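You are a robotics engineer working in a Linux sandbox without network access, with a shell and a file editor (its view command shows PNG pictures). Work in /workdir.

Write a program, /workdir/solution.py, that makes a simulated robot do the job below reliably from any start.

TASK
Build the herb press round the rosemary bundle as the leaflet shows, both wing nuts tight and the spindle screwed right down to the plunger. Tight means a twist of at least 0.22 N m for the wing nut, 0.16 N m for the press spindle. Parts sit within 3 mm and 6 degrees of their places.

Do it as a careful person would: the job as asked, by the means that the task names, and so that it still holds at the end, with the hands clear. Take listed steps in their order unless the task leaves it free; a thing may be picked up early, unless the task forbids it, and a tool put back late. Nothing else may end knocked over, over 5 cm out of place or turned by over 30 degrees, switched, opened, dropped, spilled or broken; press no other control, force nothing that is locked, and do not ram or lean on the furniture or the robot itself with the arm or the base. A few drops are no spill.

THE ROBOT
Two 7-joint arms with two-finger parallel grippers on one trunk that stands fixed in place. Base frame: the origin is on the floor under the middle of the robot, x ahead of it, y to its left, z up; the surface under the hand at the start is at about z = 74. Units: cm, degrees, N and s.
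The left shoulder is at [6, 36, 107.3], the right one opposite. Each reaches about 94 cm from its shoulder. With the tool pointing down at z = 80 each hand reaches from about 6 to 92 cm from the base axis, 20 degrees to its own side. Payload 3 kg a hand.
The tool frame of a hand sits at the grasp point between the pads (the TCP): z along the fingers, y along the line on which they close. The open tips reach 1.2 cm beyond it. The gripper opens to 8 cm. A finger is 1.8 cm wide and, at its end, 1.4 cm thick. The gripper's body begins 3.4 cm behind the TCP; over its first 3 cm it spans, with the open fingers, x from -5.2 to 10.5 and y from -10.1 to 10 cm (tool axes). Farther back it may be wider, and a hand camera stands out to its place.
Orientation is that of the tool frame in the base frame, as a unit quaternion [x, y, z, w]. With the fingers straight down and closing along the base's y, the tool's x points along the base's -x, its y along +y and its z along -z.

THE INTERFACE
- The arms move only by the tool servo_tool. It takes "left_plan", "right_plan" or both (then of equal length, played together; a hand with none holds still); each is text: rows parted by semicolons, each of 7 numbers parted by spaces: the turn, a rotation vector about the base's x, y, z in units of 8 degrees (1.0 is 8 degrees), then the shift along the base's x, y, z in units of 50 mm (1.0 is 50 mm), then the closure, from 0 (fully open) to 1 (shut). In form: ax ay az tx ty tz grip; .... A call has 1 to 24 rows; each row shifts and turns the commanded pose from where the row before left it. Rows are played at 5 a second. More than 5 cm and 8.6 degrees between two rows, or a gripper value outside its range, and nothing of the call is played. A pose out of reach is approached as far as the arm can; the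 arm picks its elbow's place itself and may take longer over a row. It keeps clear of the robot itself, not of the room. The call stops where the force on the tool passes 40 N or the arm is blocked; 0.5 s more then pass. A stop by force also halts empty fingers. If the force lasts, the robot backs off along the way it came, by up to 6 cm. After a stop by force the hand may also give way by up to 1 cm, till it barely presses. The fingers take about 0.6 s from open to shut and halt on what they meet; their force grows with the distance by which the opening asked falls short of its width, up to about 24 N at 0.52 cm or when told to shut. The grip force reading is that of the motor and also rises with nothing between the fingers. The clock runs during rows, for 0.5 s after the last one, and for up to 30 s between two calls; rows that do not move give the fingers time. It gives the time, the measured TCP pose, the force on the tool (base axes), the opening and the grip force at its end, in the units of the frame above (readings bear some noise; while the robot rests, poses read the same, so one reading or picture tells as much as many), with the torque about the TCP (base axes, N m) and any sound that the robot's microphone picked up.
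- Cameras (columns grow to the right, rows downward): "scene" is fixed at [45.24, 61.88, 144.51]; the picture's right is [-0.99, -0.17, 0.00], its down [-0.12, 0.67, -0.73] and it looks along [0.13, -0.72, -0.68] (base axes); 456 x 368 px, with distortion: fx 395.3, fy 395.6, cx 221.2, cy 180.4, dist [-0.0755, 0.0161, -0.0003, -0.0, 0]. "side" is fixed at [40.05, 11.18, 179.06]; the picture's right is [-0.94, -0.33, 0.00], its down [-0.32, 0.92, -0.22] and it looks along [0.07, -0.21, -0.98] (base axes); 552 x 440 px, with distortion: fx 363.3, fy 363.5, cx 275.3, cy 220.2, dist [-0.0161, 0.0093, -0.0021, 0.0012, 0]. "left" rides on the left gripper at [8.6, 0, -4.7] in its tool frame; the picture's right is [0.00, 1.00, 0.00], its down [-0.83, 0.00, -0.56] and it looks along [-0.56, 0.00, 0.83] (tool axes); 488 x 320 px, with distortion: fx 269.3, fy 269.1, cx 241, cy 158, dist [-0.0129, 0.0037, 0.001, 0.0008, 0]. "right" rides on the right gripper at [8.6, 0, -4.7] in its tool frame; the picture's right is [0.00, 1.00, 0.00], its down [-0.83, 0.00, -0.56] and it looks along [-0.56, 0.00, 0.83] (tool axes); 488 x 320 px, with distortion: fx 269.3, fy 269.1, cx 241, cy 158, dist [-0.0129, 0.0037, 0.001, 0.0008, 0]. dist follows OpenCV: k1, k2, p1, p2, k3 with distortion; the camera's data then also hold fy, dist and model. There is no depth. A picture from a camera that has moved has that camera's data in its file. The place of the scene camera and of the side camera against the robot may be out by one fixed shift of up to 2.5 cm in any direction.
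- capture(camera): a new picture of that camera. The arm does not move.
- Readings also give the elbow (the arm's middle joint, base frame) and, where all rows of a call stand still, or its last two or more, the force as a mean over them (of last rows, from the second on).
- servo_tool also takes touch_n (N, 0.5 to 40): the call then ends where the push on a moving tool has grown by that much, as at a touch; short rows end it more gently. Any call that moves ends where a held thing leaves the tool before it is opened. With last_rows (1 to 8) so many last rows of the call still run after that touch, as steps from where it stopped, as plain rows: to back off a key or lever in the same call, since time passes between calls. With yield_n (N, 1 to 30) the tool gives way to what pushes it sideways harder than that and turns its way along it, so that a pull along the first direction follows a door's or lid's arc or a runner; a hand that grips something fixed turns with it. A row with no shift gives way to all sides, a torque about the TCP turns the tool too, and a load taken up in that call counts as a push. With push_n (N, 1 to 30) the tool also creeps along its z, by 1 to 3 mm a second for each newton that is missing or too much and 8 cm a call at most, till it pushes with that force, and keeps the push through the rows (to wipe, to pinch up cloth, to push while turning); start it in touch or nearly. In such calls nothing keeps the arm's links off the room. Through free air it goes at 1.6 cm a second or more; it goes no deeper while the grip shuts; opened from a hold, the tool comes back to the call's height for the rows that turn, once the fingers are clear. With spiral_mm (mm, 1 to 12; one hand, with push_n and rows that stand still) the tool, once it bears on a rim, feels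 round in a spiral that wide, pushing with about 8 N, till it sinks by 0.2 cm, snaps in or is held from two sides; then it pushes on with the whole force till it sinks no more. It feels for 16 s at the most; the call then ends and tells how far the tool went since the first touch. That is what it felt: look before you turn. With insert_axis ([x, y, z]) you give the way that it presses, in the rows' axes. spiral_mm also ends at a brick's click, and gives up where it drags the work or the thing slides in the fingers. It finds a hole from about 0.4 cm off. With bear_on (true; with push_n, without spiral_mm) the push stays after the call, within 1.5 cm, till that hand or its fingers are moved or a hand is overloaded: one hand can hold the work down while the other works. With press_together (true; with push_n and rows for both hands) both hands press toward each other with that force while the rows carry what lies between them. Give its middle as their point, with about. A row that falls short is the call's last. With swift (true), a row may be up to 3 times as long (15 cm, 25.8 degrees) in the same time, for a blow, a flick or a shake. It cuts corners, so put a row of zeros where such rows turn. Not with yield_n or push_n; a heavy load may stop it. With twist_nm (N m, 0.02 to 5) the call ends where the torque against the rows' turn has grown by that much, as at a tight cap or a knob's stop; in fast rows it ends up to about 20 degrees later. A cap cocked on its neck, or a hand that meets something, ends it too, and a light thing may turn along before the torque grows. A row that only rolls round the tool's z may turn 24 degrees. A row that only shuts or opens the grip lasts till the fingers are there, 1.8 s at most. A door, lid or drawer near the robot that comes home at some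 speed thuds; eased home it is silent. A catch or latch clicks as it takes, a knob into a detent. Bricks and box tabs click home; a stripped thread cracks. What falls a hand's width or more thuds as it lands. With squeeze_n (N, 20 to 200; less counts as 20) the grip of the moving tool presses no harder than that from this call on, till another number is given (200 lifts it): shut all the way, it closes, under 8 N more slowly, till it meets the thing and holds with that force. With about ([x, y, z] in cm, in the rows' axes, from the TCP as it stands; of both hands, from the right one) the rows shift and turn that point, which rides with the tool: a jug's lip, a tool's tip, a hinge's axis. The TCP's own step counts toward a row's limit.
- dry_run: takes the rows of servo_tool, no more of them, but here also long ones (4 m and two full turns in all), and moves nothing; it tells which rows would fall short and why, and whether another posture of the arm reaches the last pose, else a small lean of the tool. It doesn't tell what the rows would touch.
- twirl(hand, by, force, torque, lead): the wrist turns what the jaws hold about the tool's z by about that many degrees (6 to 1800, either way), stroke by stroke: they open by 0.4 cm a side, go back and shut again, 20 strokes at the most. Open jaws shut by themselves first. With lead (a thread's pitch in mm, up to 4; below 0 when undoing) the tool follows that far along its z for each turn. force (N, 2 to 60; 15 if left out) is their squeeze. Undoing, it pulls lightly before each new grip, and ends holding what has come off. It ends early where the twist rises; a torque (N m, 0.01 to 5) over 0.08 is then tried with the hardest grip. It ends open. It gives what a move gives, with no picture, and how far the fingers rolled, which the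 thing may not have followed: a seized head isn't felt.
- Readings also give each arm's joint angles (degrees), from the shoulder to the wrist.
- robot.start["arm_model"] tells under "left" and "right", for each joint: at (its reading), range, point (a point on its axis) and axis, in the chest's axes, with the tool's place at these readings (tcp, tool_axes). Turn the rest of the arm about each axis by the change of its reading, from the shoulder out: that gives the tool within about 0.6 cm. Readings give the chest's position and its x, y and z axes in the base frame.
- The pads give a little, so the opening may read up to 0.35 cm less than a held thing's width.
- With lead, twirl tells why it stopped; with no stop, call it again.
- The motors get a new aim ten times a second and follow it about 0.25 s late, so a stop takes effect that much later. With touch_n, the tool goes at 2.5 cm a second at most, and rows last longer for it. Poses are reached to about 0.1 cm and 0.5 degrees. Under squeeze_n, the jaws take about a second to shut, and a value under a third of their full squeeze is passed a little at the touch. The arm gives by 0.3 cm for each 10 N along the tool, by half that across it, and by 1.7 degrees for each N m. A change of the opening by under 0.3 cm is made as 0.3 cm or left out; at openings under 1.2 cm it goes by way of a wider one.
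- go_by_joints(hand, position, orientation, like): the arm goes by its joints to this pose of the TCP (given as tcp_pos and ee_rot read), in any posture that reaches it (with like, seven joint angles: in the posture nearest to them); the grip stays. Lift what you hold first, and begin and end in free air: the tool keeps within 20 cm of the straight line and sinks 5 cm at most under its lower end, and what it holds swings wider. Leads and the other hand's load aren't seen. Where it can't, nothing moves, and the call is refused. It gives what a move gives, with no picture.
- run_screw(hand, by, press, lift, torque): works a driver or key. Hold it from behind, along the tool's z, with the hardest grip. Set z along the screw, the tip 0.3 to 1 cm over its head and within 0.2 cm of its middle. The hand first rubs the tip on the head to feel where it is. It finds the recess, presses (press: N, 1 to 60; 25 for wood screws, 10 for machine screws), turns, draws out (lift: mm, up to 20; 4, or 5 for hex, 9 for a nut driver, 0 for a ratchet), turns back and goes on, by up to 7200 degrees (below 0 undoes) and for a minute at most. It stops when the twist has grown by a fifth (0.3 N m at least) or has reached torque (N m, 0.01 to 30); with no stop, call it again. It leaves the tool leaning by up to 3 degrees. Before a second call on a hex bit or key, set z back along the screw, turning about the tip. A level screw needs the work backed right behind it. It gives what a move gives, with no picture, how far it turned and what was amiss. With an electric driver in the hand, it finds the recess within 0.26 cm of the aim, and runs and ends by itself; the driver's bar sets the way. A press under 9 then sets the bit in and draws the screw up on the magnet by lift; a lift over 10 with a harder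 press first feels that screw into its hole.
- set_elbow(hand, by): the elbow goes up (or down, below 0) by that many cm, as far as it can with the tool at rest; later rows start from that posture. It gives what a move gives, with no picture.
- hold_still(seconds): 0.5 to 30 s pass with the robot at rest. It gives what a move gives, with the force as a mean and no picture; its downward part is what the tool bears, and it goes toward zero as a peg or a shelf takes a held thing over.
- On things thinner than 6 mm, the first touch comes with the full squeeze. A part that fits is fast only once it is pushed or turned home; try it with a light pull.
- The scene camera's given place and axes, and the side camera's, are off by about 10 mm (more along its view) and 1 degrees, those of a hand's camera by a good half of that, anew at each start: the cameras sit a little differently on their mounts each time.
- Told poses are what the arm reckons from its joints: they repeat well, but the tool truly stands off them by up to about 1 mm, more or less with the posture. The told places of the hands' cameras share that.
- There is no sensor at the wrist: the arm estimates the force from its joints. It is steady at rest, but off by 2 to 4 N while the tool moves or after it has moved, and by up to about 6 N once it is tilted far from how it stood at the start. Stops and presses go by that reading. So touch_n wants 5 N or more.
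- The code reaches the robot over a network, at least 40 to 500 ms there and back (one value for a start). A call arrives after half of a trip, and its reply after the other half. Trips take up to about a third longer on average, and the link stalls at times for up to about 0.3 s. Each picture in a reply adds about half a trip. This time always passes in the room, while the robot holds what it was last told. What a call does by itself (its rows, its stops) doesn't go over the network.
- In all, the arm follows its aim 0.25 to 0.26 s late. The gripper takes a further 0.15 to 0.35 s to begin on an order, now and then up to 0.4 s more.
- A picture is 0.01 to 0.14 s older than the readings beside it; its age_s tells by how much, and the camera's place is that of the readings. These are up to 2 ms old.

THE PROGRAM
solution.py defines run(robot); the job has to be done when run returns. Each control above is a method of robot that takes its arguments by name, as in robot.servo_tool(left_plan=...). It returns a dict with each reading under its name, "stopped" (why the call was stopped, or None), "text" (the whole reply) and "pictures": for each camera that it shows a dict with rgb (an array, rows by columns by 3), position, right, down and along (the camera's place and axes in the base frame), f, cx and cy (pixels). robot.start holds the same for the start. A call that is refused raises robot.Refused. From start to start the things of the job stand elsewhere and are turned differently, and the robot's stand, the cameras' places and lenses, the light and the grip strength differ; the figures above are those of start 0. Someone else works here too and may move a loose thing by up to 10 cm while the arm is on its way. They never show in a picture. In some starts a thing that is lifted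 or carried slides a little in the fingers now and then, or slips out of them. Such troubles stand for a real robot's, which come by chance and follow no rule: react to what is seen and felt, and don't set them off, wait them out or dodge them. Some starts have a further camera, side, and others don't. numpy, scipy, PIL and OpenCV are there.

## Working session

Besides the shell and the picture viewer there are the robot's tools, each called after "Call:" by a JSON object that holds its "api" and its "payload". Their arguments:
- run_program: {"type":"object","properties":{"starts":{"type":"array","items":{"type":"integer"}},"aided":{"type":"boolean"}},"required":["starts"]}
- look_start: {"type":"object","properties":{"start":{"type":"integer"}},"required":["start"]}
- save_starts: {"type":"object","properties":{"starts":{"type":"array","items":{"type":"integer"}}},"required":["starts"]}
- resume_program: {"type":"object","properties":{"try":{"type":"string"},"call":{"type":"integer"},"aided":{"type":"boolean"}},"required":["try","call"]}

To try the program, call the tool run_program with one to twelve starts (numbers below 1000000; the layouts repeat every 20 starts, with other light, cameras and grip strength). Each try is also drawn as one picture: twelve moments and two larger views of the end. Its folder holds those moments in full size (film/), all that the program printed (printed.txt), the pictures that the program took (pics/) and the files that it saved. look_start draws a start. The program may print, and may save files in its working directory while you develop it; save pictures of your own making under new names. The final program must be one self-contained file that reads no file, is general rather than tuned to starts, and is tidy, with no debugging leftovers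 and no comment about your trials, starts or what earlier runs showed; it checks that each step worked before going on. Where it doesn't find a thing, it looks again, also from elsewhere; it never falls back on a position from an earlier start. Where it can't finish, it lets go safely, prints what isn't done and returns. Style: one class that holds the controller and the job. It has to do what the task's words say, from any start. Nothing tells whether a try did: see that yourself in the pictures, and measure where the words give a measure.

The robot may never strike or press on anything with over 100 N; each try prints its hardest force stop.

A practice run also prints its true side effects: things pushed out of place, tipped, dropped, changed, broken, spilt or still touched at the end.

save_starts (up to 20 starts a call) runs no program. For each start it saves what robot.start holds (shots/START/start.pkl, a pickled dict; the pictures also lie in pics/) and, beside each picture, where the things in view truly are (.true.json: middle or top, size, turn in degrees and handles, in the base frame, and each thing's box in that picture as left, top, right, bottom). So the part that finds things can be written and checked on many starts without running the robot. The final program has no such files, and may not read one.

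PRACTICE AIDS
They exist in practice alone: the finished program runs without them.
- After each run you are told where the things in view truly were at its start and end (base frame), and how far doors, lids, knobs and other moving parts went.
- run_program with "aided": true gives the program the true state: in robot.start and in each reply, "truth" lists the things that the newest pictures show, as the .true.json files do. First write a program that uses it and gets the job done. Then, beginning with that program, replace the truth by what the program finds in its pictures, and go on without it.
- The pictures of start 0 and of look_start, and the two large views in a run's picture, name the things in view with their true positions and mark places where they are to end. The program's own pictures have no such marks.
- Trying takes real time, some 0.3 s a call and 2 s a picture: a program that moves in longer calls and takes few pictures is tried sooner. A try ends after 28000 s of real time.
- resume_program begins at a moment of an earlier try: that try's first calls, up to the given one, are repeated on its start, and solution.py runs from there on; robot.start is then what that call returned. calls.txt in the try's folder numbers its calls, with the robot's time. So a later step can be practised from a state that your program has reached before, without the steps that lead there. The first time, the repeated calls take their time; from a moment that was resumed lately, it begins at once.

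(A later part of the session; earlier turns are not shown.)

```bash
cd /workdir && wc -l src/*.py && cat src/40_press.py | sed -n 1,420p
```

```text
   99 src/10_head.py
  107 src/20_shapes.py
   48 src/25_parts.py
  255 src/30_vision.py
  238 src/35_search.py
  209 src/38_plan.py
  846 src/40_press.py
 1802 total


class HerbPress:
    """Finds the parts with the hand cameras and builds the press with both arms."""

    def __init__(self, robot):
        self.robot, self.now = robot, robot.start
        self.aim = {hand: self.measured(hand) for hand in HANDS}
        self.closure = {hand: 0.0 for hand in HANDS}
        self.bias, self.mounts, self.white = {}, {}, {}
        self.parts, self.load, self.working = [], None, None
        self.setbacks, self.snags, self.misses, self.undone = Counter(), [], [], list(ORDER)

    # Moving

    def call(self, control, **arguments):
        reply = getattr(self.robot, control)(**arguments)
        self.now = {**self.now, **reply}
        return reply

    def measured(self, hand):
        return pose(self.now[f"{hand}_tcp_pos"], Rotation.from_quat(self.now[f"{hand}_ee_rot"]).as_matrix())

    def width(self, hand):
        return self.now[f"{hand}_gripper_width"]

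    def snagged(self):
        """Tells whether the arm has met something in the last call."""
        return "leant on" in self.now["text"] or "was blocked" in self.now["text"]

    def play(self, paths, **options):
        """Leads each hand along its poses; tells whether all got to their ends."""
        paths = {hand: [self.aim[hand], *path] for hand, path in paths.items()}
        arrived = True
        for first in range(0, max(map(len, paths.values())) - 1, 24):
            plans = {f"{hand}_plan": plan_text(path[first:first + 25], self.closure[hand]) for hand, path in paths.items()}
            if self.call("servo_tool", **plans, **options)["stopped"] or self.snagged():
                arrived = False
                break
        if self.snagged():
            self.snags += [path[-1] for path in paths.values()]
        if self.parts and (self.snagged() or "passed its limit" in self.now["text"]):
            self.part("base").score = 0
        for hand, path in paths.items():
            seen = self.measured(hand)
            arrived = arrived and apart(seen, path[-1]) < 0.5
            arrived = arrived and np.linalg.norm(turn_between(seen, path[-1])) < 3
            self.aim[hand] = path[-1] if arrived else seen
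        return arrived

    def move(self, hand, goal, step=4.5, **options):
        return self.play({hand: leg(hand, self.aim[hand], goal, step)}, **options)

    def back_off(self, hand, by=7.0, **options):
        start = self.aim[hand]
        near, far = (shifted(start, out * way_out(start)) for out in (min(by, 3), by))
        return self.play({hand: leg(hand, start, near, 1.0) + leg(hand, near, far, 2.5)}, **options)

    def set_jaws(self, hand, *openings, **options):
        """Leads the fingers through the openings, one after the other."""
        closures = 1 - np.array(openings) / 8
        self.closure[hand] = closures[-1]
        self.call("servo_tool", **{f"{hand}_plan": plan_text([self.aim[hand]] * (len(closures) + 1), closures)}, **options)

    def room(self, hand, tool, scene):
        """How far the hand at a pose, with its forearm and its load, stays from everything."""
        fingers = finger_boxes(8 * (1 - self.closure[hand]))
        shapes = [(np.vstack([HAND_BOXES, fingers]), tool), (ARM_BOXES, wrist_pose(hand, tool))]
        if self.load and self.load.hand == hand:
            shapes.append((self.load.part.boxes, tool @ self.load.held))
        return min(gaps(boxes, at, scene).min() for boxes, at in shapes)

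    def lift_elbow(self, hand):
        """Brings an elbow that has swung aside back up, so that the forearm comes from above."""
        aside = np.cross(unit(outward(hand, self.aim[hand])), self.now[f"{hand}_elbow"] - SHOULDER[hand])[2]
        if abs(aside) > 10 and leaning(self.aim[hand]) < 30:
            with suppress(self.robot.Refused):
                self.call("set_elbow", hand=hand, by=15)

    def travel(self, hand, goal):
        """Goes up, across and down to a pose, no higher than it takes to clear everything.

        A flat pose is reached by way of an upright one, so that the wrist bends the way that keeps it high.
        """
        self.lift_elbow(hand)
        start, scene = self.aim[hand], self.scene()
        bends = leaning(goal) > 45 and angle_between(start[:3, 2], goal[:3, 2]) > 12
        lowest = max(start[2, 3], goal[2, 3], 88 * bends)
        for height in np.arange(lowest, max(lowest, 108) + 1, 2.0):
            stops = [shifted(tool, Z * (height - tool[2, 3])) for tool in (start, goal)]
            if bends:
                stops.insert(1, hand_down(stops[0][:3, 3], np.mean([wrist_roll(hand, stop)[1] for stop in stops])))
            if all(self.room(hand, tool, scene) > 2.4 for tool in route(hand, stops, 2.5, 12)):
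                break
        path = leg(hand, start, stops[0], 3) + route(hand, stops)
        if bends:
            if not self.play({hand: path}) or self.now[f"{hand}_joint angles"][5] < 10:
                self.snags.append(goal)
                return False
            path = []
        path += leg(hand, stops[-1], goal, 2.5)
        return self.play({hand: path}) or (not self.now["stopped"] and not self.snagged() and self.move(hand, goal))

    def take_turn(self, hand):
        """Lets one hand work while the other waits at its side of the table."""
        for other in HANDS:
            if other != hand and self.working in (other, None):
                self.travel(other, PARKED[other])
        self.working = hand

    def in_reach(self, hand, *tools):
        """Asks the robot whether the hand can go through the poses."""
        self.take_turn(hand)
        path = [self.aim[hand]]
        for tool in tools:
            path += leg(hand, path[-1], tool, 25, 50)
        reply = self.robot.dry_run(**{f"{hand}_plan": plan_text(path[:25], self.closure[hand])})
        return "fall short" not in reply["text"]

    # Seeing

    def part(self, kind):
        return next(part for part in self.parts if part.kind == kind)

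    def others(self, *parts):
        return [other for other in self.parts if all(other is not part for part in parts)]

    def loose(self):
        return [part for part in self.others(self.load and self.load.part) if part.kind in ORDER and not part.mate]

    def floors(self):
        return [part for part in self.parts if part.kind in FLOORS]

    def scene(self, *left_out):
        """Points on all that a hand may not touch."""
        parts = self.others(*left_out, self.load and self.load.part)
        clouds = [apply(part.pose, part.cloud) for part in parts]
        return Record(points=np.vstack(clouds), owners=np.repeat(np.arange(len(clouds)), [len(cloud) for cloud in clouds]),
                      floors=[part for part in parts if part.kind in FLOORS], snags=self.snags)

    def snap(self, hand):
        return make_view(self.call("capture", camera=hand)["pictures"][hand], hand, self.width(hand))

    def correct(self, view):
        view.tool = shifted(view.tool, -self.bias[view.hand])
        view.eye = view.tool @ self.mounts[view.hand]
        describe(view, self.white[view.hand])
        return view

    def look(self, hand):
        """A picture from where the hand stands. The right board is followed in it, and a part that has gone is missed."""
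        view = self.correct(self.snap(hand))
        self.aim[hand] = view.tool
        if self.load and self.load.hand == hand:
            self.load.part.pose = view.tool @ self.load.held
        board = self.part("right board")
        trial = changed(board)
        if fit_pose(trial, [view], (0.08, 0.08, 1e-3, 1e-3, 1e-3, 0.3), self.others(board)) > 0.35:
            board.pose = trial.pose
        for part in self.loose():
            others, points = self.others(part), apply(part.pose, part.cloud[thinned(len(part.cloud), 60)])
            near = np.linalg.norm(centre(part) - view.eye[:3, 3]) < 45
            if part.score > FAIR and near and in_sight(view, points, others).mean() > 0.6:
                part.score *= rate(changed(part), [view], (0.3, 0.3, 0.2, 3, 3, 5), others, reaches=(3, 2, 1)) > MISSING
        return view

    def survey(self, take):
        """Pictures of the whole work area from many sides, by both hands at once."""
        self.closure, self.working = dict.fromkeys(HANDS, 0.0), None
        for hand in HANDS:
            self.move(hand, shifted(self.aim[hand], Z * max(100 - self.aim[hand][2, 3], 0)))
        stops = [{hand: hand_down([50, 30 * SIDE[hand], 106]) for hand in HANDS}]
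        for numbers in zip(*SURVEY_ORDER.values()):
            stops.append({})
            for hand, (eye, target, right) in zip(HANDS, (SURVEY[k] for k in numbers)):
                mirror = np.array([1, SIDE[hand], 1])
                stops[-1][hand] = camera_pose(eye * mirror, [*target, TABLE] * mirror, right)
        views = []
        for stop in stops:
            count = max(len(leg(hand, self.aim[hand], stop[hand])) for hand in HANDS)
            self.play({hand: leg(hand, self.aim[hand], stop[hand], count=count) for hand in HANDS})
            views += [take(hand) for hand in HANDS]
        return views

    def first_look(self):
        """Calibrates the hand cameras and finds all parts."""
        offsets = {hand: [] for hand in HANDS}

        def take(hand):
            view = self.snap(hand)
            offsets[hand].append(view.tool[:3, 3] - self.measured(hand)[:3, 3])
            return view

        views, clouds = self.survey(take), []
        for hand in HANDS:
            own = [view for view in views if view.hand == hand]
            self.bias[hand] = np.mean(offsets[hand], axis=0)
            self.mounts[hand], cloud = calibrate(own)
            self.white[hand] = table_white(own)
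            clouds.append(cloud - self.bias[hand])
        views = [self.correct(view) for view in views]
        areas = {"base": ((46, -24), (88, 24)), "left board": ((44, 4), (86, 50)), "right board": ((44, -54), (86, -8))}
        for kind, area in areas.items():
            self.parts.append(search(kind, views, area, self.parts, tries=3 if kind == "base" else 2)[0])
        self.part("right board").pose = right_way_round(self.part("right board"), views)
        fit_mounts(self.parts, views, self.mounts)
        self.parts.append(find_leaflet(np.vstack(clouds), centre(self.part("base"))[0] + 14))
        for board, kinds in BOARD_LOADS.items():
            middle = centre(self.part(board))[:2]
            for kind in kinds:
                self.parts.append(search(kind, views, (middle - 18, middle + 18), self.parts)[0])
        fit_mounts([part for part in self.parts if part.views and part.score > 0.6], views, self.mounts)
        for part in self.others(self.part("leaflet")):
            self.set_upright(part)
            part.score = min(part.score, SURE - 0.01) if part.kind == "nut" else part.score

    def set_upright(self, part, height=None):
        """Takes a part that stands nearly upright to stand quite so, at a height if that is known, and fits it anew."""
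        height = TABLE if part.kind in FLOORS else height
        if angle_between(part.pose[:3, 2], Z) < 4.5:
            foot = centre(part) - Z * part.middle[2]
            foot[2] = foot[2] if height is None else height
            part.pose = shifted(frame(foot, Z, part.pose[:3, 0]), -part.pose[:3, :2] @ part.middle[:2])
            slack = (0.3, 0.3, 0.3 if height is None else 1e-3, 1e-3, 1e-3, 3)
            fit_pose(part, part.views, slack, self.others(part), reaches=(1.5, 1, 1))

    def look_round(self, point, distance):
        """Pictures of a point from three sides."""
        hand = min(HANDS, key=lambda h: np.linalg.norm(point - SHOULDER[h]) - 12 * (h == self.working))
        self.take_turn(hand)
        self.closure[hand] = 0.0
        azimuth, scene, views = bearing(point - SHOULDER[hand]), self.scene(), []
        for side in (-60, 0, 60):
            options = []
            for further, rise, aside in grid((0, 0, 0), (2, 2, 2), 1).astype(int):
                slope, way = np.radians((52, 40, 64)[rise]), heading(azimuth + side + (0, -20, 20)[aside])
                tool = camera_pose(point + (distance + 6 * further) * (Z * np.sin(slope) - way * np.cos(slope)), point)
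                options.append((pose_cost(hand, tool, 8, scene) + further + 0.2 * (rise + aside), tool))
            cost, tool = min(options, key=lambda option: option[0])
            if np.isfinite(cost) and self.travel(hand, tool):
                views.append(self.look(hand))
        return views

    def look_closer(self, part, others):
        """A copy of the part at the pose that suits close pictures of its place best."""
        middle = centre(part)
        views = self.look_round(middle, 14 + 2.2 * part.radius)
        self.follow_press(views)
        points, floor = self.scene(part).points, ground(middle[None], self.floors())[0]
        top = points[np.linalg.norm(points[:, :2] - middle[:2], axis=1) < 2.5, 2].max(initial=floor)
        span, step = (2.4, 0.6) if part.radius > 2.6 else (1.5, 0.5)
        spots = grid([*(middle[:2] - span), TABLE], [*(middle[:2] + span), min(top, middle[2] + 2) + 0.5], step)

        def best_of(turns):
            choices = [(turn, np.vstack([middle, spots - Z * ((part.cloud - part.middle) @ turn[2]).min()])) for turn in turns]
            return best_fit(part, choices, views, others, count=4 if part.radius > 2.6 else 12)

        best = best_of([part.pose[:3, :3], *STANCES[part.kind].all])
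        if best.score < 0.95 and part.kind in ORDER:
            odd = best_of(ODD_STANCES)
            best = odd if odd.score > max(SURE, best.score + 0.1) else best
        if part.kind in ("sleeve", "crossbar"):
            slides = np.outer(np.arange(-7, 7.1, 0.25), best.pose[:3, np.ptp(part.cloud, axis=0).argmax()])
            along = best_fit(part, [(best.pose[:3, :3], centre(best) + slides)], views, others)
            best = max(best, along, key=lambda trial: trial.score)
        return changed(best, views=views, score=best.score * (1 if len(views) > 1 else 0.6))

    def find(self, part, enough=FAIR):
        """Looks for a part from close by, then in the surroundings, then on the whole table; tells whether it is found."""
        others, middle = self.others(part), np.array([*centre(part)[:2], TABLE + 2])
        best = self.look_closer(part, others)
        for wide in (False, True, True):
            if best.score > enough:
                break
            views = self.survey(self.look) if wide else self.look_round(middle, 36)
            area = WORK_AREA if wide else (middle[:2] - 14, middle[:2] + 14)
            for guess in search(part.kind, views, area, others)[:4]:
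                if best.score <= enough and guess.score > 0.3:
                    best = max(best, self.look_closer(guess, others), key=lambda trial: trial.score)
        if best.score > LIKELY:
            part.pose, part.views, part.score = best.pose, best.views, 1.0
            self.set_upright(part)
        return best.score > LIKELY

    def clear_doubts(self):
        """Finds the press and the loose parts anew where their places are in doubt."""
        base = self.part("base")
        if base.score < FAIR:
            self.follow_press(self.look_round(base.pose[:3, 3] + 4 * Z, 30))
        for part in [base, *self.loose()]:
            if part.score < FAIR and not self.find(part):
                part.score = FAIR

    def confirm(self, part, view, least=LIKELY):
        """Fits a part to a new view and its earlier ones; tells whether the new view shows it.

        One view can't tell height from distance, so a part that was put in its place keeps its height and its tilt.
        """
        free = bool(part.views) and not part.mate
        slack = (0.3, 0.3, 0.2, 3, 3, 5) if free else (0.15, 0.15, 1e-3, 1e-3, 1e-3, 5)
        trial, others = changed(part, views=[view] + part.views[:3]), self.others(part)
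        fit_pose(trial, trial.views, slack, others)
        if rate(changed(trial), [view], np.multiply(slack, 0.2), others, reaches=(1.5, 1)) < least:
            return False
        part.pose = trial.pose
        if free:
            part.views = trial.views
            self.set_upright(part)
        return True

    def follow_press(self, views):
        """Follows the base, and with it all that is mounted, in views from near by; if it has gone, it is looked for there."""
        base = self.part("base")
        members = [base] + [part for part in self.parts if part.mate]
        press, others = joined(members), self.others(*members)
        if base.score >= FAIR:
            views = [view for view in views if np.linalg.norm(view.eye[:3, 3] - centre(press)) < 32]
        if sum(len(visible_edges(view, press, others)[0]) for view in views) < 80:
            return
        share = max(fit_pose(press, views, (0.1, 0.1, 1e-3, 1e-3, 1e-3, 0.6), others) for _ in range(2))
        if base.score < FAIR or share < 0.3:
            spots = centre(press) + grid((-10, -10, 0), (10, 10, 0), 0.5)
            choices = [(turn @ press.pose[:3, :3], spots) for turn in spun(3, 3, rolls=range(-24, 25, 3))]
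            press = best_fit(press, choices, views, others, (1, 1, 1e-3, 1e-3, 1e-3, 5))
            base.score = float(press.score > (LIKELY if len(views) > 1 else FAIR))
        if base.score >= FAIR:
            change = press.pose @ inverse(base.pose)
            for part in members:
                if np.linalg.norm(apply(change, centre(part)) - centre(part)) > 0.15:
                    part.views = list(views)
                part.pose = change @ part.pose

    def measure_load(self, view):
        """Finds how the part sits in the fingers, where it may have slid or swung; tells whether it is seen there."""
        part, anyhow = self.load.part, self.load.part.kind in ("nut", "crossbar") and self.load.grip.low
        rolls = range(-20, 21, 5) if part.kind == "nut" and not anyhow else [0]
        best = slid(part, view, [0] if anyhow else np.arange(-1, 2.6, 0.25), rolls)
        free = changed(best)
        free.score = fit_pose(free, [view], LOOSE[anyhow], (), view.tool) / FULL_SHARE
        trials = [free] if max(best.score, free.score) > SURE else [free, swung(part, view, anyhow)]
        for trial in trials:
            if best.score < 1 and trial.score > best.score + 0.15 + 0.12 * np.linalg.norm(centre(trial) - centre(best)):
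                best = trial
        moved = np.linalg.norm(apply(best.pose, part.cloud) - apply(part.pose, part.cloud), axis=1).max()
        if best.score > LIKELY and moved > 0.22:
            part.pose, self.load.held = best.pose, inverse(view.tool) @ best.pose
        return best.score > LIKELY

    # Planning

    def pickups(self, part):
        """The ways to take a part, the best first."""
        scene, ways = self.scene(), []
        for flip, grip in product(flips(part), GRIPS[part.kind]):
            for yaw in grip.yaws:
                tool = grip_pose(changed(part, pose=part.pose @ flip), grip, yaw, scene.floors)
                cost = grip.cost + grip.low * leaning(tool) / 25 + self.setbacks[id(part), id(grip)]
                cost += sum((miss[:3, 1] @ tool[:3, 1]) ** 4 for miss in self.misses if apart(miss, tool) < 1.5)
                for hand in HANDS:
                    across = max(-SIDE[hand] * centre(part)[1] - 8, 0) / 4 + 0.3 * (hand != self.working)
                    ways.append(Record(hand=hand, grip=grip, flip=flip, yaw=yaw, tool=tool,
                                       cost=cost + across + pose_cost(hand, tool, grip.opening, scene)))
        return sorted((way for way in ways if np.isfinite(way.cost)), key=lambda way: way.cost)

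    def placements(self, hand, held, opening, target, scene):
        """The ways to bring a part, so held, to a place, the best first."""
        options, turning = [], target.thread is NUT_THREAD
        for yaw in target.yaws if hand in target.hands else ():
            tool = goal_pose(target, yaw, target.drop) @ inverse(held)
            roll, unwound = wrist_roll(hand, tool)
            if not turning or (roll > 40 and tool[2, 2] < -0.96):
                cost = pose_cost(hand, tool, target.opening or opening, scene)
                cost += abs(unwound - wrist_roll(hand, self.aim[hand])[1]) / 400
                if np.isfinite(cost) and stretch(hand, shifted(tool, Z * (target.entry + 1.5))) < REACH:
                    options.append(Record(cost=cost, yaw=yaw, tool=tool))
        return sorted(options, key=lambda way: way.cost)

    def plan(self, part, pickups, target):
        """The best pickup from which the part can go on to the place, or None."""
        scene, onward = self.scene(part), {}
        pickups = [way for way in pickups if not (target and way.grip.rough)]
        for way in pickups:
            key = (way.hand, id(way.grip))
            if key not in onward:
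                held = inverse(way.tool) @ part.pose @ way.flip
                onward[key] = self.placements(way.hand, held, way.grip.opening, target, scene) if target else [Record(cost=0)]
        ways = [(way, onward[way.hand, id(way.grip)]) for way in pickups if onward[way.hand, id(way.grip)]]
        for way, ends in sorted(ways, key=lambda pair: pair[0].cost + pair[1][0].cost)[:10]:
            if self.in_reach(way.hand, shifted(way.tool, 7 * way_out(way.tool)), way.tool):
                if not target or any(self.in_reach(way.hand, shifted(end.tool, 5 * Z), end.tool) for end in ends[:3]):
                    return way
        return None

    def stopovers(self, part, target):
        """Places where a part can be put to be taken anew: upright, or lying the right way for being raised.

        A nut is too small for a flat hand to stand it on a board, but it rights itself there from a slight tilt.
        """
        top, axis, like = GRIPS[part.kind][0], part.pose[:3, 2], part.pose
        if part.kind == "spindle":
            yield place(self.part("right board"), (8, 3, 3.0), entry=1.3)
        elif part.kind == "nut" and axis[2] < 0.7:
            like = frame((0, 0, 0), axis * [1, 1, 0], part.pose[:3, 0])
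            yield from self.ledges(part)
            for tilt in (22, 29):
                spots = self.clear_spots(part, pose(turn=-Y * tilt) @ inverse(grip_frame(part)) @ part.pose)
                yield from (changed(spot, hands=["right"]) for spot in spots[:4])
        elif part.kind != "sleeve":
            hands = [hand for hand in HANDS if self.placements(hand, inverse(top.tool), top.opening, target, self.scene(part))]
            upright = frame((0, 0, 0), Z, part.pose[:3, 0 if abs(part.pose[2, 0]) < 0.7 else 1])
            yield from self.handy(part, self.clear_spots(part, upright), top, hands or HANDS)
        yield from self.lying_spots(part, like)

    def ledges(self, nut):
        """The best of the places on the spindle's stand on which a flat hand can stand a nut."""
        held, scene, found = inverse(RAISING_GRIPS["nut"].tool), self.scene(nut), []
        spots = [place(self.part("right board"), at, entry=0.3, drop=0.3, opening=5.0, snug=False)
                 for at in product((7.3, 8.7), (2.3, 3.7), [4.3])]
        for spot in self.handy(nut, spots, GRIPS["nut"][0], ["right"]):
            found += [(way.cost, spot) for way in self.placements("right", held, 5.0, spot, scene)[:1]]
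```

```bash
cd /workdir && cat src/40_press.py | sed -n 420,846p
```

```text
            found += [(way.cost, spot) for way in self.placements("right", held, 5.0, spot, scene)[:1]]
        found.sort(key=lambda pair: pair[0])
        return [spot for cost, spot in found if cost < found[0][0] + 1]

    def lying_spots(self, part, like):
        """A few clear spots from which a part that lies like a pose can well be taken to be raised."""
        if part.kind not in RAISING_GRIPS or like[2, 2] > 0.7:
            return []
        hands = HANDS if part.kind in BOARD_LOADS["left board"] else ["right"]
        return self.handy(part, self.clear_spots(part, like), RAISING_GRIPS[part.kind], hands)

    def tipping_spots(self, part):
        """Clear spots, the more upright the sooner, on which a fallen plunger tips onto its foot, or a nut off its wings."""
        if part.pose[2, 2] > {"plunger": 0.7, "nut": -0.85}.get(part.kind, -2):
            return []
        likes = [pose(turn=self.load.taken[:3, 1] * angle) @ part.pose for angle in range(-100, 101, 10)]
        likes = sorted((like for like in likes if like[2, 2] > part.pose[2, 2] + 0.3), key=lambda like: -like[2, 2])
        return [spot for like in likes for spot in self.clear_spots(part, like)[:2]]

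    def handy(self, part, spots, grip, hands):
        """The first few of the spots, each with the yaws at which one of the hands can best take the part again by a grip."""
        scene, found = self.scene(part), []
        for spot in spots:
            tools = [grip_pose(changed(part, pose=goal_pose(spot, yaw)), grip, 0, scene.floors) for yaw in range(0, 360, 15)]
            costs = [min(pose_cost(hand, tool, grip.opening, scene) + (abs(wrist_roll(hand, tool)[0]) > 100) for hand in hands)
                     for tool in tools]
            costs = {yaw: min(costs[(yaw + turn) // 15 % 24] for turn in grip.yaws) for yaw in spot.yaws}
            least = max(min(costs.values()), 0.5)
            found.append((least, changed(spot, yaws=[yaw for yaw in costs if costs[yaw] < least + 0.5])))
            if sum(cost < 1 for cost, _ in found) == 4:
                break
        return [spot for _, spot in sorted(found, key=lambda pair: pair[0])[:4] if spot.yaws]

    def clear_spots(self, part, like):
        """Places on the boards with room round the part, turned like a pose and then about the upright, the best first."""
        points, turn, yaws, spots = self.scene(part).points, like[:3, :3], range(0, 360, 15), []
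        tall = cKDTree(points[points[:, 2] > TABLE + BOARD + 0.2, :2])
        outline = part.cloud[thinned(len(part.cloud), 60)]
        for board in (self.part("left board"), self.part("right board")):
            stance = pose(turn=board.pose[:3, :3].T) @ pose([*(-turn @ part.middle)[:2], -(part.cloud @ turn[2]).min()], turn)
            spreads = np.array([apply(pose(turn=Z * yaw) @ stance, outline) for yaw in yaws])
            for at in grid((-10, -12, BOARD), (10, 12, BOARD), 2.5):
                room = tall.query(apply(board.pose, spreads + at)[..., :2], distance_upper_bound=5)[0].min(axis=1).clip(max=5)
                room *= (np.abs(spreads + at)[..., :2] < board.solids[0].outline.max(axis=0) - 0.3).all(axis=(1, 2))
                free = [yaw for yaw, gap in zip(yaws, room) if gap > 1.5]
                if free:
                    far = np.linalg.norm(apply(board.pose, at) - centre(part)) / 5
                    spots.append((far - room.max(), place(board, at, 0.3, 0.3, yaws=free, snug=False, stance=stance)))
        return [spot for _, spot in sorted(spots, key=lambda pair: pair[0])]

    # Handling

    def grasp(self, part, way):
        """Looks at a part once more, goes down round it and closes the fingers; tells whether they hold it."""
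        hand, grip, expected, part.pose = way.hand, way.grip, centre(part), part.pose @ way.flip
        self.take_turn(hand)
        self.closure[hand] = 1 - grip.opening / 8
        if not self.travel(hand, shifted(way.tool, 7 * way_out(way.tool))):
            return False
        if not self.confirm(part, self.look(hand)):
            part.score = 0
            return False
        if np.linalg.norm(centre(part) - expected) > 0.5:
            return False
        tool = grip_pose(part, grip, way.yaw, self.floors())
        if grip.low:
            tool = shifted(tool, -Z * TIP_ROUNDING * np.sin(np.radians(leaning(tool))))
        above, near = (shifted(tool, out * way_out(tool)) for out in (4.5, 0.6))
        self.move(hand, above)
        self.play({hand: leg(hand, above, near, 0.5) + leg(hand, near, tool, 0.2 if grip.low else 0.5)}, touch_n=9)
        if apart(self.aim[hand], tool) < 0.35:
            if grip.low:
                self.set_jaws(hand, *np.arange(grip.opening, max(grip.widths[0], 1.2), -0.4))
            self.set_jaws(hand, 0, squeeze_n=20 if part.kind == "bundle" else 200)
            if grip.widths[0] < self.width(hand) < grip.widths[1]:
                self.load = Record(part=part, hand=hand, grip=grip, held=inverse(tool) @ part.pose, taken=tool)
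                return True
            self.set_jaws(hand, grip.opening)
        else:
            self.misses.append(tool)
        self.back_off(hand)
        self.setbacks[id(part), id(grip)] += 1
        part.score = 0
        return False

    def holding(self):
        """Tells whether the load is still in the fingers; if it isn't, its place is in doubt."""
        load = self.load
        if load and (self.width(load.hand) < load.grip.widths[0] or self.now[f"{load.hand}_finger_force"] < 6):
            load.part.pose, load.part.score, self.load = self.aim[load.hand] @ load.held, 0, None
        return self.load is not None

    def release(self):
        """Opens the fingers where they are and draws back; the part's place is then in doubt."""
        load, self.load = self.load, None
        self.set_jaws(load.hand, load.grip.opening)
        load.part.pose, load.part.score = self.aim[load.hand] @ load.held, 0
        self.back_off(load.hand)

    def pick(self, part, way):
        """Takes a part and lifts it, unless it turns out to be fast; tells whether it is held."""
        if not self.grasp(part, way):
            return False
        self.back_off(way.hand, 6, touch_n=15)
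        if self.holding() and self.now["stopped"]:
            self.move(way.hand, self.load.taken, 0.5, touch_n=20)
            self.release()
            self.setbacks[id(part), id(way.grip)] += 1
        if self.holding():
            self.measure_load(self.look(way.hand))
        return self.holding()

    def lower(self, hand, bottom, entry):
        """Goes straight down to just below a height or to a touch, slowly where one is expected."""
        start, heights = self.aim[hand], [self.aim[hand][2, 3]]
        while heights[-1] > bottom - 0.15:
            wary = min(abs(heights[-1] - entry), abs(heights[-1] - bottom)) < 0.8
            heights.append(max(heights[-1] - (0.15 if wary else 0.45), bottom - 0.15))
        self.play({hand: [shifted(start, Z * (z - start[2, 3])) for z in heights[1:]]}, touch_n=6)
        self.aim[hand] = shifted(start, Z * (self.measured(hand)[2, 3] - start[2, 3]))

    def insert(self, hand, tool, target, taps):
        """Lowers the load into its place, tapping round for the opening where it meets a rim; tells whether it went in."""
        bottom, entry = tool[2, 3], tool[2, 3] - target.drop + target.entry
        enough = np.inf if self.load.grip.rough else max(bottom + (0.25 if target.snug else 0.6), entry - 0.6)
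        for aside in taps:
            self.move(hand, shifted(tool, aside + Z * (entry + 0.6 - bottom)), 0.4, touch_n=8)
            for _ in range(2):
                if self.holding() and not self.snagged() and self.aim[hand][2, 3] > bottom + 0.25:
                    self.lower(hand, bottom - (0.4 if target.thread else 0), entry)
            if not self.holding() or self.snagged() or not enough < self.aim[hand][2, 3] < entry + 0.4:
                break
        if target.thread is SPINDLE_THREAD:
            return self.is_fast(hand) or self.feel_in(hand)
        return self.holding() and (self.aim[hand][2, 3] <= enough or self.is_fast(hand))

    def is_fast(self, hand):
        """Tells by a light pull whether the load is fast where it is."""
        start = self.aim[hand]
        if self.holding():
            self.move(hand, shifted(start, 0.9 * Z), 0.2, touch_n=10)
        return self.holding() and apart(self.aim[hand], start) < 0.4

    def feel_in(self, hand):
        """Presses the load down and circles with it for its hole; tells whether it sits in there."""
        if self.holding():
            still = plan_text([self.aim[hand]] * 4, self.closure[hand])
            self.call("servo_tool", **{f"{hand}_plan": still}, push_n=8, spiral_mm=4, insert_axis=[0, 0, -1])
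            self.aim[hand] = self.measured(hand)
        return self.holding() and ("two sides" in self.now["text"] or self.is_fast(hand))

    def put(self, target):
        """Brings the load to a place and lowers it there; tells whether it arrived. The fingers stay shut."""
        hand, part, hover = self.load.hand, self.load.part, Z * (target.entry - target.drop + 2.5)
        missed = []
        for attempt in range(4):
            ways = self.placements(hand, self.load.held, self.load.grip.opening, target, self.scene())
            ways.sort(key=lambda way: way.cost + 0.6 * sum(abs(wrap(way.yaw - yaw)) < 40 for yaw in missed))
            way = next((way for way in ways[:6] if self.in_reach(hand, shifted(way.tool, hover), way.tool)), None)
            if not way:
                return False
            arrived = self.travel(hand, shifted(way.tool, hover))
            view = self.look(hand)
            if not self.holding() or not (self.measure_load(view) or self.load.grip.rough):
                return False
            self.follow_press([view])
            if attempt and target.mate.mate:
                self.confirm(target.mate, view)
            tool = goal_pose(target, way.yaw, target.drop) @ inverse(self.load.held)
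            if arrived and apart(tool, way.tool) < 1.8 and np.linalg.norm(turn_between(tool, way.tool)) < 8:
                self.move(hand, shifted(tool, hover), 0.6)
                tapping = attempt and target.snug and target.thread is not SPINDLE_THREAD
                if self.insert(hand, tool, target, TAPS if tapping else TAPS[:1]):
                    part.pose, part.views = goal_pose(target, way.yaw), []
                    return True
                if not self.holding():
                    return False
                missed.append(way.yaw)
                self.move(hand, shifted(self.aim[hand], Z * max(tool[2, 3] + hover[2] - self.aim[hand][2, 3], 1)), 1.0)
        return False

    def let_go(self, target):
        """Opens the fingers, draws back and looks whether the part has stayed."""
        hand, part = self.load.hand, self.load.part
        self.set_jaws(hand, target.opening or self.load.grip.opening)
        self.load = None
        self.back_off(hand)
        self.closure[hand] = 0.0
        self.set_jaws(hand, 8)
        view = self.look(hand)
        self.follow_press([view])
        seen = self.confirm(part, view, LIKELY if target.snug else SURE)
        part.score = float(seen and (not target.snug or self.is_at(part, target)))

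    def set_down(self, target=None):
        """Puts the load down: at a stopover on the way to a place, else on a clear spot as it hangs, else by touch alone."""
        hand, part = self.load.hand, self.load.part
        part.pose = shifted(self.load.taken, (self.aim[hand] - self.load.taken)[:3, 3]) @ self.load.held
        spots = self.tipping_spots(part) + self.lying_spots(part, part.pose) + self.clear_spots(part, part.pose)[:3]
        for spot in [*(self.stopovers(part, target) if target and not self.load.grip.rough else []), *spots]:
            if self.holding() and self.put(spot):
                self.let_go(spot)
        if self.holding():
            spot = goal_pose(spots[0])[:3, 3] if spots else centre(self.part(f"{hand} board"))
            self.travel(hand, hand_down(spot + Z * (2 * part.radius + 2), swing_twist(self.aim[hand])[1]))
            self.lower(hand, spot[2] + 1.4, spot[2] + 2.5)
            self.release()

    def make_room(self, part):
        """For a part that no hand can get at: has it looked at again, and from the second time on moves a neighbour away."""
        part.score = 0
        self.setbacks[id(part)] += 1
        if self.setbacks[id(part)] > 5:
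            raise RuntimeError(f"no hand can get at the {part.kind}")
        neighbours = [(np.linalg.norm(centre(other) - centre(part)) - other.radius, other)
                      for other in self.loose() if other is not part]
        for gap, other in sorted(neighbours, key=lambda pair: pair[0])[:2]:
            way = self.setbacks[id(part)] > 1 and gap < 15 and self.plan(other, self.pickups(other), None)
            if way and self.pick(other, way):
                self.set_down()
                return

    def is_at(self, part, target):
        """Tells whether a part sits in its place; one on a thread, and the bundle in the tube, may lean or sink some way."""
        goal = goal_pose(target)
        aside, above = np.linalg.norm((centre(part) - apply(goal, part.middle))[:2]), (part.pose - goal)[2, 3]
        lean = angle_between(part.pose[:3, 2], Z)
        if part.kind == "bundle":
            return aside < 0.9 and lean < 25 and abs(above) < 0.8
        if target.thread:
            return aside < 0.6 and lean < 15 and -0.4 - target.thread.depth < above < 0.5
        askew = min(abs(wrap(bearing(part.pose[:, 0]) - bearing(goal[:, 0]) - yaw)) for yaw in target.yaws)
        return aside < (0.5 if len(part.views) > 1 else 0.3) and lean < 5 and -0.4 < above < 0.3 and askew < 8

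    def carry(self, part, target):
        """Takes a part to its place, or to a stopover where it can't go there at once."""
        pickups = self.pickups(part)
        plans = ((goal, self.plan(part, pickups, goal)) for goal in chain([target], self.stopovers(part, target), [None]))
        goal, way = next((plan for plan in plans if plan[1]), (None, None))
        if not way:
            self.make_room(part)
        elif self.pick(part, way) and goal and self.put(goal):
            if goal.thread is not NUT_THREAD:
                self.let_go(goal)
        elif self.holding():
            self.set_down(target)

    def centre_bundle(self, bundle):
        """Where the bundle has landed off the press's middle, shifts the tube and so the bundle."""
        base, tube = self.part("base"), self.part("tube")
        bundle.pose = pose([*centre(bundle)[:2], tube.pose[2, 3]])
        for last in (False, False, False, True):
            tube.views = bundle.views = self.look_round(centre(bundle), 22)
            for part in (base, self.part("pan"), self.part("disc"), tube, bundle):
                fit_pose(part, tube.views, (0.15, 0.15, 1e-3, 1e-3, 1e-3, 1), self.others(part))
            off, stood = (bundle.pose - base.pose)[:3, 3] * [1, 1, 0], tube.pose
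            if np.linalg.norm(off) < 0.19 or last:
                break
            way = self.plan(tube, [way for way in self.pickups(tube) if abs(way.grip.lean) < 15], None)
            if way and self.grasp(tube, way):
                self.move(way.hand, shifted(self.aim[way.hand], -off), 0.1, touch_n=8)
                self.release()
                tube.pose, bundle.pose = shifted(stood, -off / 2), shifted(bundle.pose, -off / 2)
            tube.score = 1.0

    def install(self, part, target):
        """Works on a part until it sits in its place, and is seated and tight if it has a thread."""
        tight, depth = False, target.thread.depth if target.thread else 0
        for _ in range(18):
            if not self.load:
                self.clear_doubts()
            if part.score < SURE and not self.find(part):
                raise RuntimeError(f"the {part.kind} can't be found")
            goal = goal_pose(target, above=-depth)
            if not self.is_at(part, target):
                self.carry(part, target)
            elif target.thread and (not tight or (part.pose - goal)[2, 3] > 0.3):
                tight = self.screw_down(part, target)
            else:
                if part.kind == "bundle":
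                    self.centre_bundle(part)
                part.mate = target.mate
                self.set_upright(part, goal[2, 3])
                off = (goal_pose(target) - part.pose)[:3, 3] * [1, 1, 0]
                part.pose = shifted(part.pose, unit(off) * min(np.linalg.norm(off), 0.12))
                return
        raise RuntimeError(f"the {part.kind} won't go into its place")

    def stroke(self, thread, angle, step, **options):
        """Turns the load clockwise by an angle, or to where the wrist's range ends; tells whether nothing stopped it."""
        hand, part = self.load.hand, self.load.part
        start, axis = self.aim[hand], part.pose[:3, 3]
        angle = np.clip(wrist_roll(hand, start)[0] + ROLL - 5, 0, angle)
        angles = np.linspace(0, angle, int(angle / step) + 2)[1:]
        self.play({hand: [shifted(turned(start, -Z * a, axis), -Z * 1.3 * thread.pitch * a / 360) for a in angles]}, **options)
        angle = wrist_roll(hand, start)[0] - wrist_roll(hand, self.aim[hand])[0]
        part.pose = shifted(part.pose, -Z * thread.pitch * angle / 360)
        return not self.now["stopped"]

    def wrench(self, hand):
        """The force on a hand, and the torque about the upright."""
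        return np.array([*self.now[f"{hand}_ft_force"], self.now[f"{hand}_moment"][2]])

    def screw_down(self, part, target):
        """Screws a part down, stroke by stroke; tells whether it has borne well over the twist asked and is seen after that."""
        thread, seated, tight = target.thread, goal_pose(target)[2, 3] - target.thread.depth, False
        if not self.load:
            way = self.plan(part, [way for way in self.pickups(part) if way.grip.lean == 0], None)
            if not way or not self.grasp(part, way):
                return False
        hand, height = self.load.hand, self.load.grip.tool[2, 3]
        self.move(hand, hand_down([*part.pose[:2, 3], self.aim[hand][2, 3] - 0.15], swing_twist(self.aim[hand])[1]), 0.3)
        idle = self.wrench(hand)
        for count in range(int(3 * thread.depth / thread.pitch) + 8):
            fast = count > 0 and part.pose[2, 3] - seated > 0.7 * thread.pitch + 0.1 + 0.1 * thread.depth
            if not self.stroke(thread, 360, 20 if fast else 8, twist_nm=0.55 if fast else thread.torque + 0.2):
                for _ in range(9):
                    self.stroke(thread, 3.5, 8)
                    if (self.wrench(hand) - idle)[3] > thread.torque + 0.25:
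                        break
            if not self.holding():
                break
            strained = self.wrench(hand)
            self.set_jaws(hand, thread.opening)
            strain = strained - self.wrench(hand)
            tight = strain[3] > thread.torque + 0.12
            if tight:
                break
            part.pose = shifted(part.pose, [*np.clip(0.012 * strain[:2], -0.15, 0.15), max(seated - part.pose[2, 3], 0)])
            roll, yaw = wrist_roll(hand, self.aim[hand])
            back = 0 if roll > 45 - ROLL else (ROLL - roll) // thread.flats * thread.flats
            level = hand_down(part.pose[:3, 3] + Z * height, yaw)
            self.play({hand: [turned(level, Z * angle, level[:3, 3]) for angle in np.linspace(0, back, int(back / 23) + 2)]})
            idle = self.wrench(hand)
            self.set_jaws(hand, 0)
        self.set_jaws(hand, thread.opening)
        self.load, part.score = None, 0
        self.back_off(hand)
        return tight and self.find(part, LIKELY)

    def wanted_shift(self):
        """The best free slide of the base: the left hand has to reach its middle, the right one both rods and the last parts.

        The ring and the rods stay behind the boards' front, and so well over the table.
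        """
        base, scene = self.part("base"), self.scene(self.part("base"))
        spots = [("left", base.pose[:3, 3])] + [("right", apply(base.pose, X * x)) for x in (-ROD_SPREAD, ROD_SPREAD)]
        front = min(apply(board.pose, board.cloud)[:, 0].min() for board in self.others(base) if board.kind in FLOORS)
        plate, *works = (apply(base.pose, s.points)[:, 0].min() - front for s in base.solids)
        bar = apply(base.pose, np.outer(np.linspace(-9, 9, 7), X))
        late = np.array([centre(part) for part in self.parts if part.kind in ("nut", "spindle", "crossbar")])

        def drawback(shift):
            excess = max(np.linalg.norm((spot + shift - SHOULDER[hand])[:2]) for hand, spot in spots) - 77
            crowding = 14 - np.linalg.norm(late[:, None] - bar - shift, axis=2).min()
            return 4 * max(excess, 0) + 1.5 * max(crowding, 0) + 0.5 * max(-3 - plate - shift[0], 0) + np.linalg.norm(shift)

        nearest = gaps(base.boxes[:1], base.pose, scene)[:-1]
        for shift in sorted(grid((-20, -10, 0), (0, 10, 0), 1), key=drawback):
            path = [shifted(base.pose, shift * share) for share in np.linspace(0, 1, 6)[1:]]
            if min(works) + shift[0] > -1.5 or shift[0] == 0:
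                if all((gaps(base.boxes[:1], at, scene)[:-1] >= np.minimum(nearest - 0.01, 1.0)).all() for at in path):
                    return shift
        return np.zeros(3)

    def bring_base_near(self):
        """Slides the base, pinched by its ring, to where both hands can work on it."""
        base = self.part("base")
        for _ in range(4):
            self.clear_doubts()
            shift, scene = self.wanted_shift(), self.scene(base)
            if np.linalg.norm(shift) < 1.5:
                return
            shift = shift + unit(shift)
            ways = [way for way in self.pickups(base) if all(
                np.isfinite(pose_cost(way.hand, shifted(way.tool, shift * share), 2, scene)) for share in (0.33, 0.66, 1))]
            way = self.plan(base, ways, None)
            if way and self.grasp(base, way):
                hand, start = way.hand, self.aim[way.hand]
                eased = shifted(start, Z * 0.1)
                self.play({hand: [eased, *leg(hand, eased, shifted(eased, shift), 0.8)]})
                base.pose, base.score, self.load = shifted(base.pose, (self.aim[hand] - start)[:3, 3] * [1, 1, 0]), 0, None
                self.set_jaws(hand, 2)
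                self.back_off(hand)

    # The job

    def places(self):
        """Where the parts go, in the leaflet's order."""
        base, part, rods = self.part("base"), self.part, (-ROD_SPREAD, ROD_SPREAD)
        return [place(base, (0, 0, 1.6), entry=0.5),
                place(part("pan"), (0, 0, 0.4), entry=1.1, drop=0.3, opening=6.5),
                place(part("disc"), (0, 0, 1.2), entry=0.9, opening=6.6),
                place(part("tube"), (0, 0, 0), entry=6, drop=3.7),
                place(part("tube"), (0, 0, 5), entry=1, drop=0.1),
                *[place(base, (x, 0, 1.6), entry=13.4, drop=1.8) for x in rods],
                place(base, (0, 0, 12.6), entry=2.4, yaws=BOTH_WAYS),
                *[place(base, (x, 0, 14.8), entry=0.2, thread=NUT_THREAD) for x in rods],
                place(part("crossbar"), (0, 0, 1.6), entry=0.2, thread=SPINDLE_THREAD)]

    def build(self):
        self.first_look()
        self.bring_base_near()
        for kind, target in zip(ORDER, self.places()):
            loose = [part for part in self.loose() if part.kind == kind]
            self.install(max(loose, key=lambda part: part.score + 0.2 * part.pose[2, 2]), target)
            self.undone.pop(0)

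    def finish(self):
        """Puts any load down and takes both hands away."""
        if self.holding():
            self.set_down()
        for hand in HANDS:
            self.travel(hand, PARKED[hand])


def run(robot):
    press = HerbPress(robot)
    for stage in (press.build, press.finish):
        try:
            stage()
        except Exception as trouble:
            print(f"Stopped: {trouble}.")
    if press.undone:
        print(f"Not fitted: {', '.join(press.undone)}.")
    else:
        print("The press is built, with both wing nuts and the spindle tight.")
```

```bash
cd /workdir && cut -c1-220 runs/043_start1003/calls.txt | sed -n 330,547p
```

```text
330 561.2 s servo_tool
331 563.6 s servo_tool
332 565.7 s servo_tool
333 568.2 s servo_tool
334 569.8 s servo_tool
335 572.2 s servo_tool
336 573.5 s servo_tool
337 576.1 s servo_tool
338 577.3 s servo_tool
339 579.6 s servo_tool
340 581.2 s servo_tool
341 583.7 s servo_tool
342 585.0 s servo_tool
343 587.5 s servo_tool
344 588.9 s servo_tool
345 591.5 s servo_tool
346 592.7 s servo_tool
347 593.4 s servo_tool
348 595.0 s servo_tool
349 597.2 s servo_tool
350 597.3 s capture
351 600.5 s servo_tool
352 600.6 s capture
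353 603.8 s servo_tool
354 603.9 s capture
355 613.0 s servo_tool
356 614.2 s servo_tool
357 614.2 s capture
358 617.1 s servo_tool
359 617.1 s capture
360 620.0 s servo_tool
361 620.1 s capture
362 625.4 s dry_run
363 625.5 s dry_run
364 631.1 s servo_tool
365 631.1 s capture
366 632.1 s servo_tool
367 634.9 s servo_tool
368 637.8 s servo_tool
369 638.6 s servo_tool
370 641.5 s servo_tool
371 641.6 s capture
372 641.9 s dry_run
373 643.2 s set_elbow
374 647.4 s servo_tool
375 648.5 s servo_tool
376 648.6 s capture
377 649.5 s servo_tool
378 651.1 s servo_tool
379 652.6 s servo_tool
380 653.6 s servo_tool
381 655.3 s servo_tool
382 656.3 s servo_tool
383 656.4 s capture
384 658.9 s dry_run
385 659.0 s dry_run
386 663.7 s servo_tool
387 663.9 s capture
388 664.8 s servo_tool
389 667.4 s servo_tool
390 668.5 s servo_tool
391 671.5 s servo_tool
392 671.6 s capture
393 672.4 s dry_run
394 677.7 s servo_tool
395 677.8 s capture
396 679.3 s servo_tool
397 680.9 s servo_tool
398 683.1 s servo_tool
399 683.9 s servo_tool
400 689.1 s servo_tool
401 690.9 s servo_tool
402 693.3 s servo_tool
403 694.7 s servo_tool
404 697.0 s servo_tool
405 698.2 s servo_tool
406 700.6 s servo_tool
407 701.9 s servo_tool
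408 705.3 s servo_tool
409 706.7 s servo_tool
410 709.0 s servo_tool
411 710.4 s servo_tool
412 712.8 s servo_tool
413 714.2 s servo_tool
414 716.7 s servo_tool
415 718.0 s servo_tool
416 720.4 s servo_tool
417 721.5 s servo_tool
418 723.9 s servo_tool
419 725.4 s servo_tool
420 727.8 s servo_tool
421 729.0 s servo_tool
422 731.3 s servo_tool
423 732.9 s servo_tool
424 735.2 s servo_tool
425 736.4 s servo_tool
426 738.9 s servo_tool
427 740.2 s servo_tool
428 744.4 s servo_tool
429 745.5 s servo_tool
430 747.9 s servo_tool
431 749.5 s servo_tool
432 756.2 s servo_tool
433 758.1 s servo_tool
434 760.4 s servo_tool
435 761.8 s servo_tool
436 768.5 s servo_tool
437 769.7 s servo_tool
438 772.1 s servo_tool
439 773.4 s servo_tool
440 780.5 s servo_tool
441 782.5 s servo_tool
442 784.9 s servo_tool
443 786.3 s servo_tool
444 793.0 s servo_tool
445 794.9 s servo_tool
446 797.3 s servo_tool
447 799.0 s servo_tool
448 802.0 s servo_tool
449 802.8 s servo_tool
450 803.6 s servo_tool
451 804.9 s servo_tool
452 805.7 s servo_tool
453 807.3 s servo_tool
454 810.6 s servo_tool
455 810.7 s capture
456 813.6 s servo_tool
457 813.7 s capture
458 816.6 s servo_tool
459 816.7 s capture
460 821.7 s dry_run
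461 821.8 s dry_run
462 826.7 s servo_tool
463 826.8 s capture
464 827.9 s servo_tool
465 830.6 s servo_tool
466 831.9 s servo_tool
467 834.9 s servo_tool
468 835.0 s capture
469 835.3 s dry_run
470 840.7 s servo_tool
471 841.5 s servo_tool
472 842.2 s servo_tool
473 842.3 s capture
474 843.5 s servo_tool
475 845.1 s servo_tool
476 847.3 s servo_tool
477 848.9 s servo_tool
478 853.6 s servo_tool
479 854.8 s servo_tool
480 856.3 s servo_tool
481 857.9 s servo_tool
482 858.0 s capture
483 858.6 s dry_run
484 864.0 s servo_tool
485 866.5 s servo_tool
486 866.6 s capture
487 867.5 s servo_tool
488 870.1 s servo_tool
489 871.7 s servo_tool
490 872.5 s servo_tool
491 877.5 s servo_tool
492 878.6 s servo_tool
493 881.6 s servo_tool
494 884.0 s servo_tool
495 887.2 s servo_tool
496 889.1 s servo_tool
497 892.0 s servo_tool
498 893.7 s servo_tool
499 899.2 s servo_tool
500 900.2 s servo_tool
501 903.2 s servo_tool
502 904.8 s servo_tool
503 909.2 s servo_tool
504 910.4 s servo_tool
505 913.3 s servo_tool
506 915.0 s servo_tool
507 918.1 s servo_tool
508 919.3 s servo_tool
509 922.3 s servo_tool
510 924.0 s servo_tool
511 927.4 s servo_tool
512 928.5 s servo_tool
513 931.5 s servo_tool
514 933.1 s servo_tool
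515 938.5 s servo_tool
516 940.3 s servo_tool
517 941.2 s servo_tool
518 944.2 s servo_tool
519 945.9 s servo_tool
520 952.0 s servo_tool
521 954.0 s servo_tool
522 955.5 s servo_tool
523 956.3 s servo_tool
524 957.1 s servo_tool
525 957.9 s servo_tool
526 958.6 s servo_tool
527 959.4 s servo_tool
528 960.2 s servo_tool
529 960.9 s servo_tool
530 961.7 s servo_tool
531 962.9 s servo_tool
532 965.8 s servo_tool
533 967.5 s servo_tool
534 968.7 s servo_tool
535 969.5 s servo_tool
536 970.5 s servo_tool
537 971.2 s servo_tool
538 972.8 s servo_tool
539 978.3 s servo_tool
540 979.7 s servo_tool
541 979.8 s capture
542 982.6 s servo_tool
543 982.7 s capture
544 985.6 s servo_tool
545 985.6 s capture
546 994.7 s servo_tool
547 998.1 s servo_tool
```

View /workdir/runs/043_start1003/film.png

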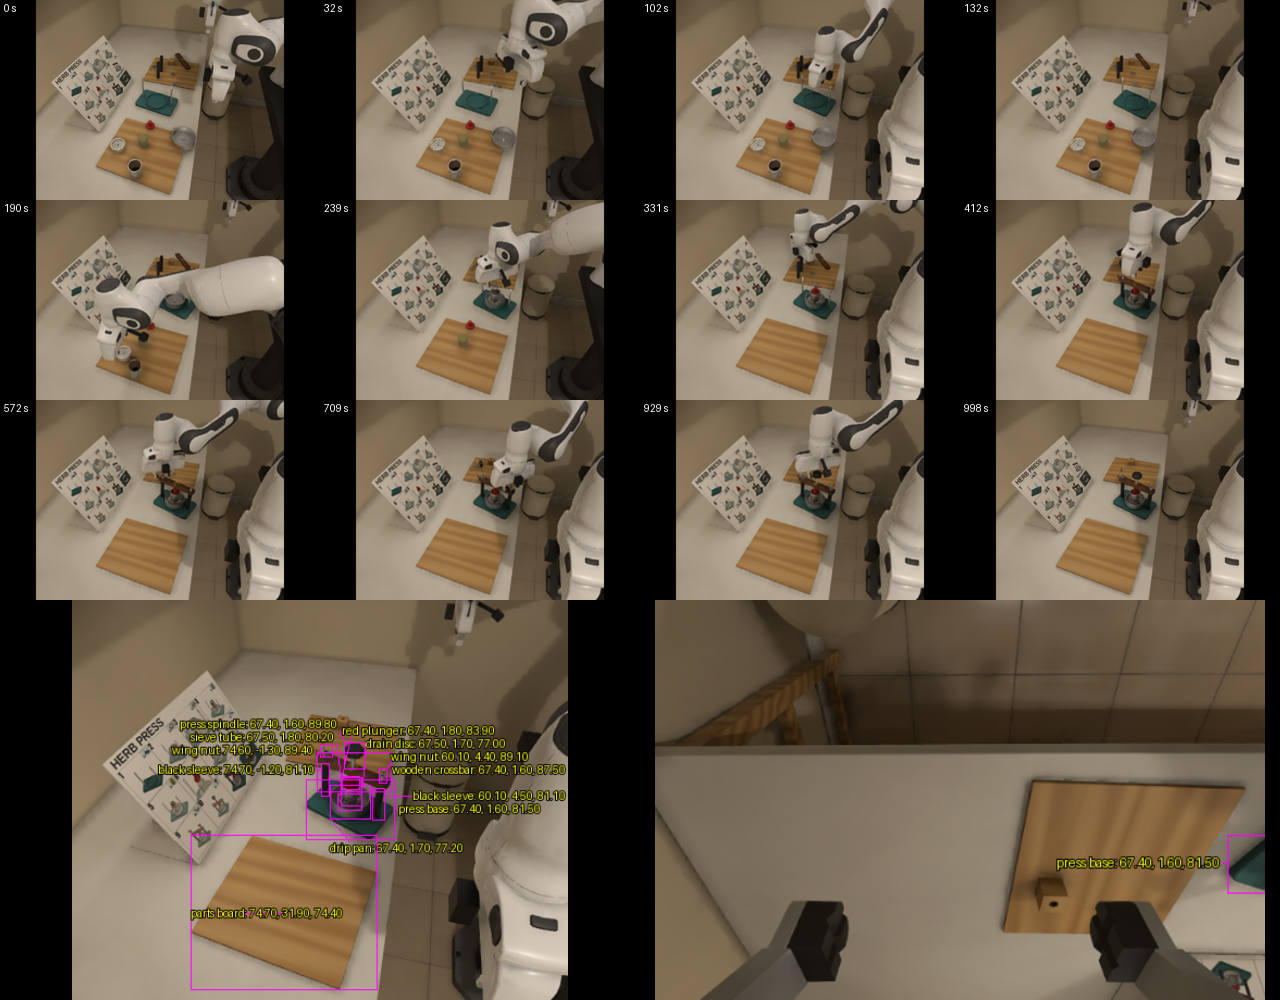

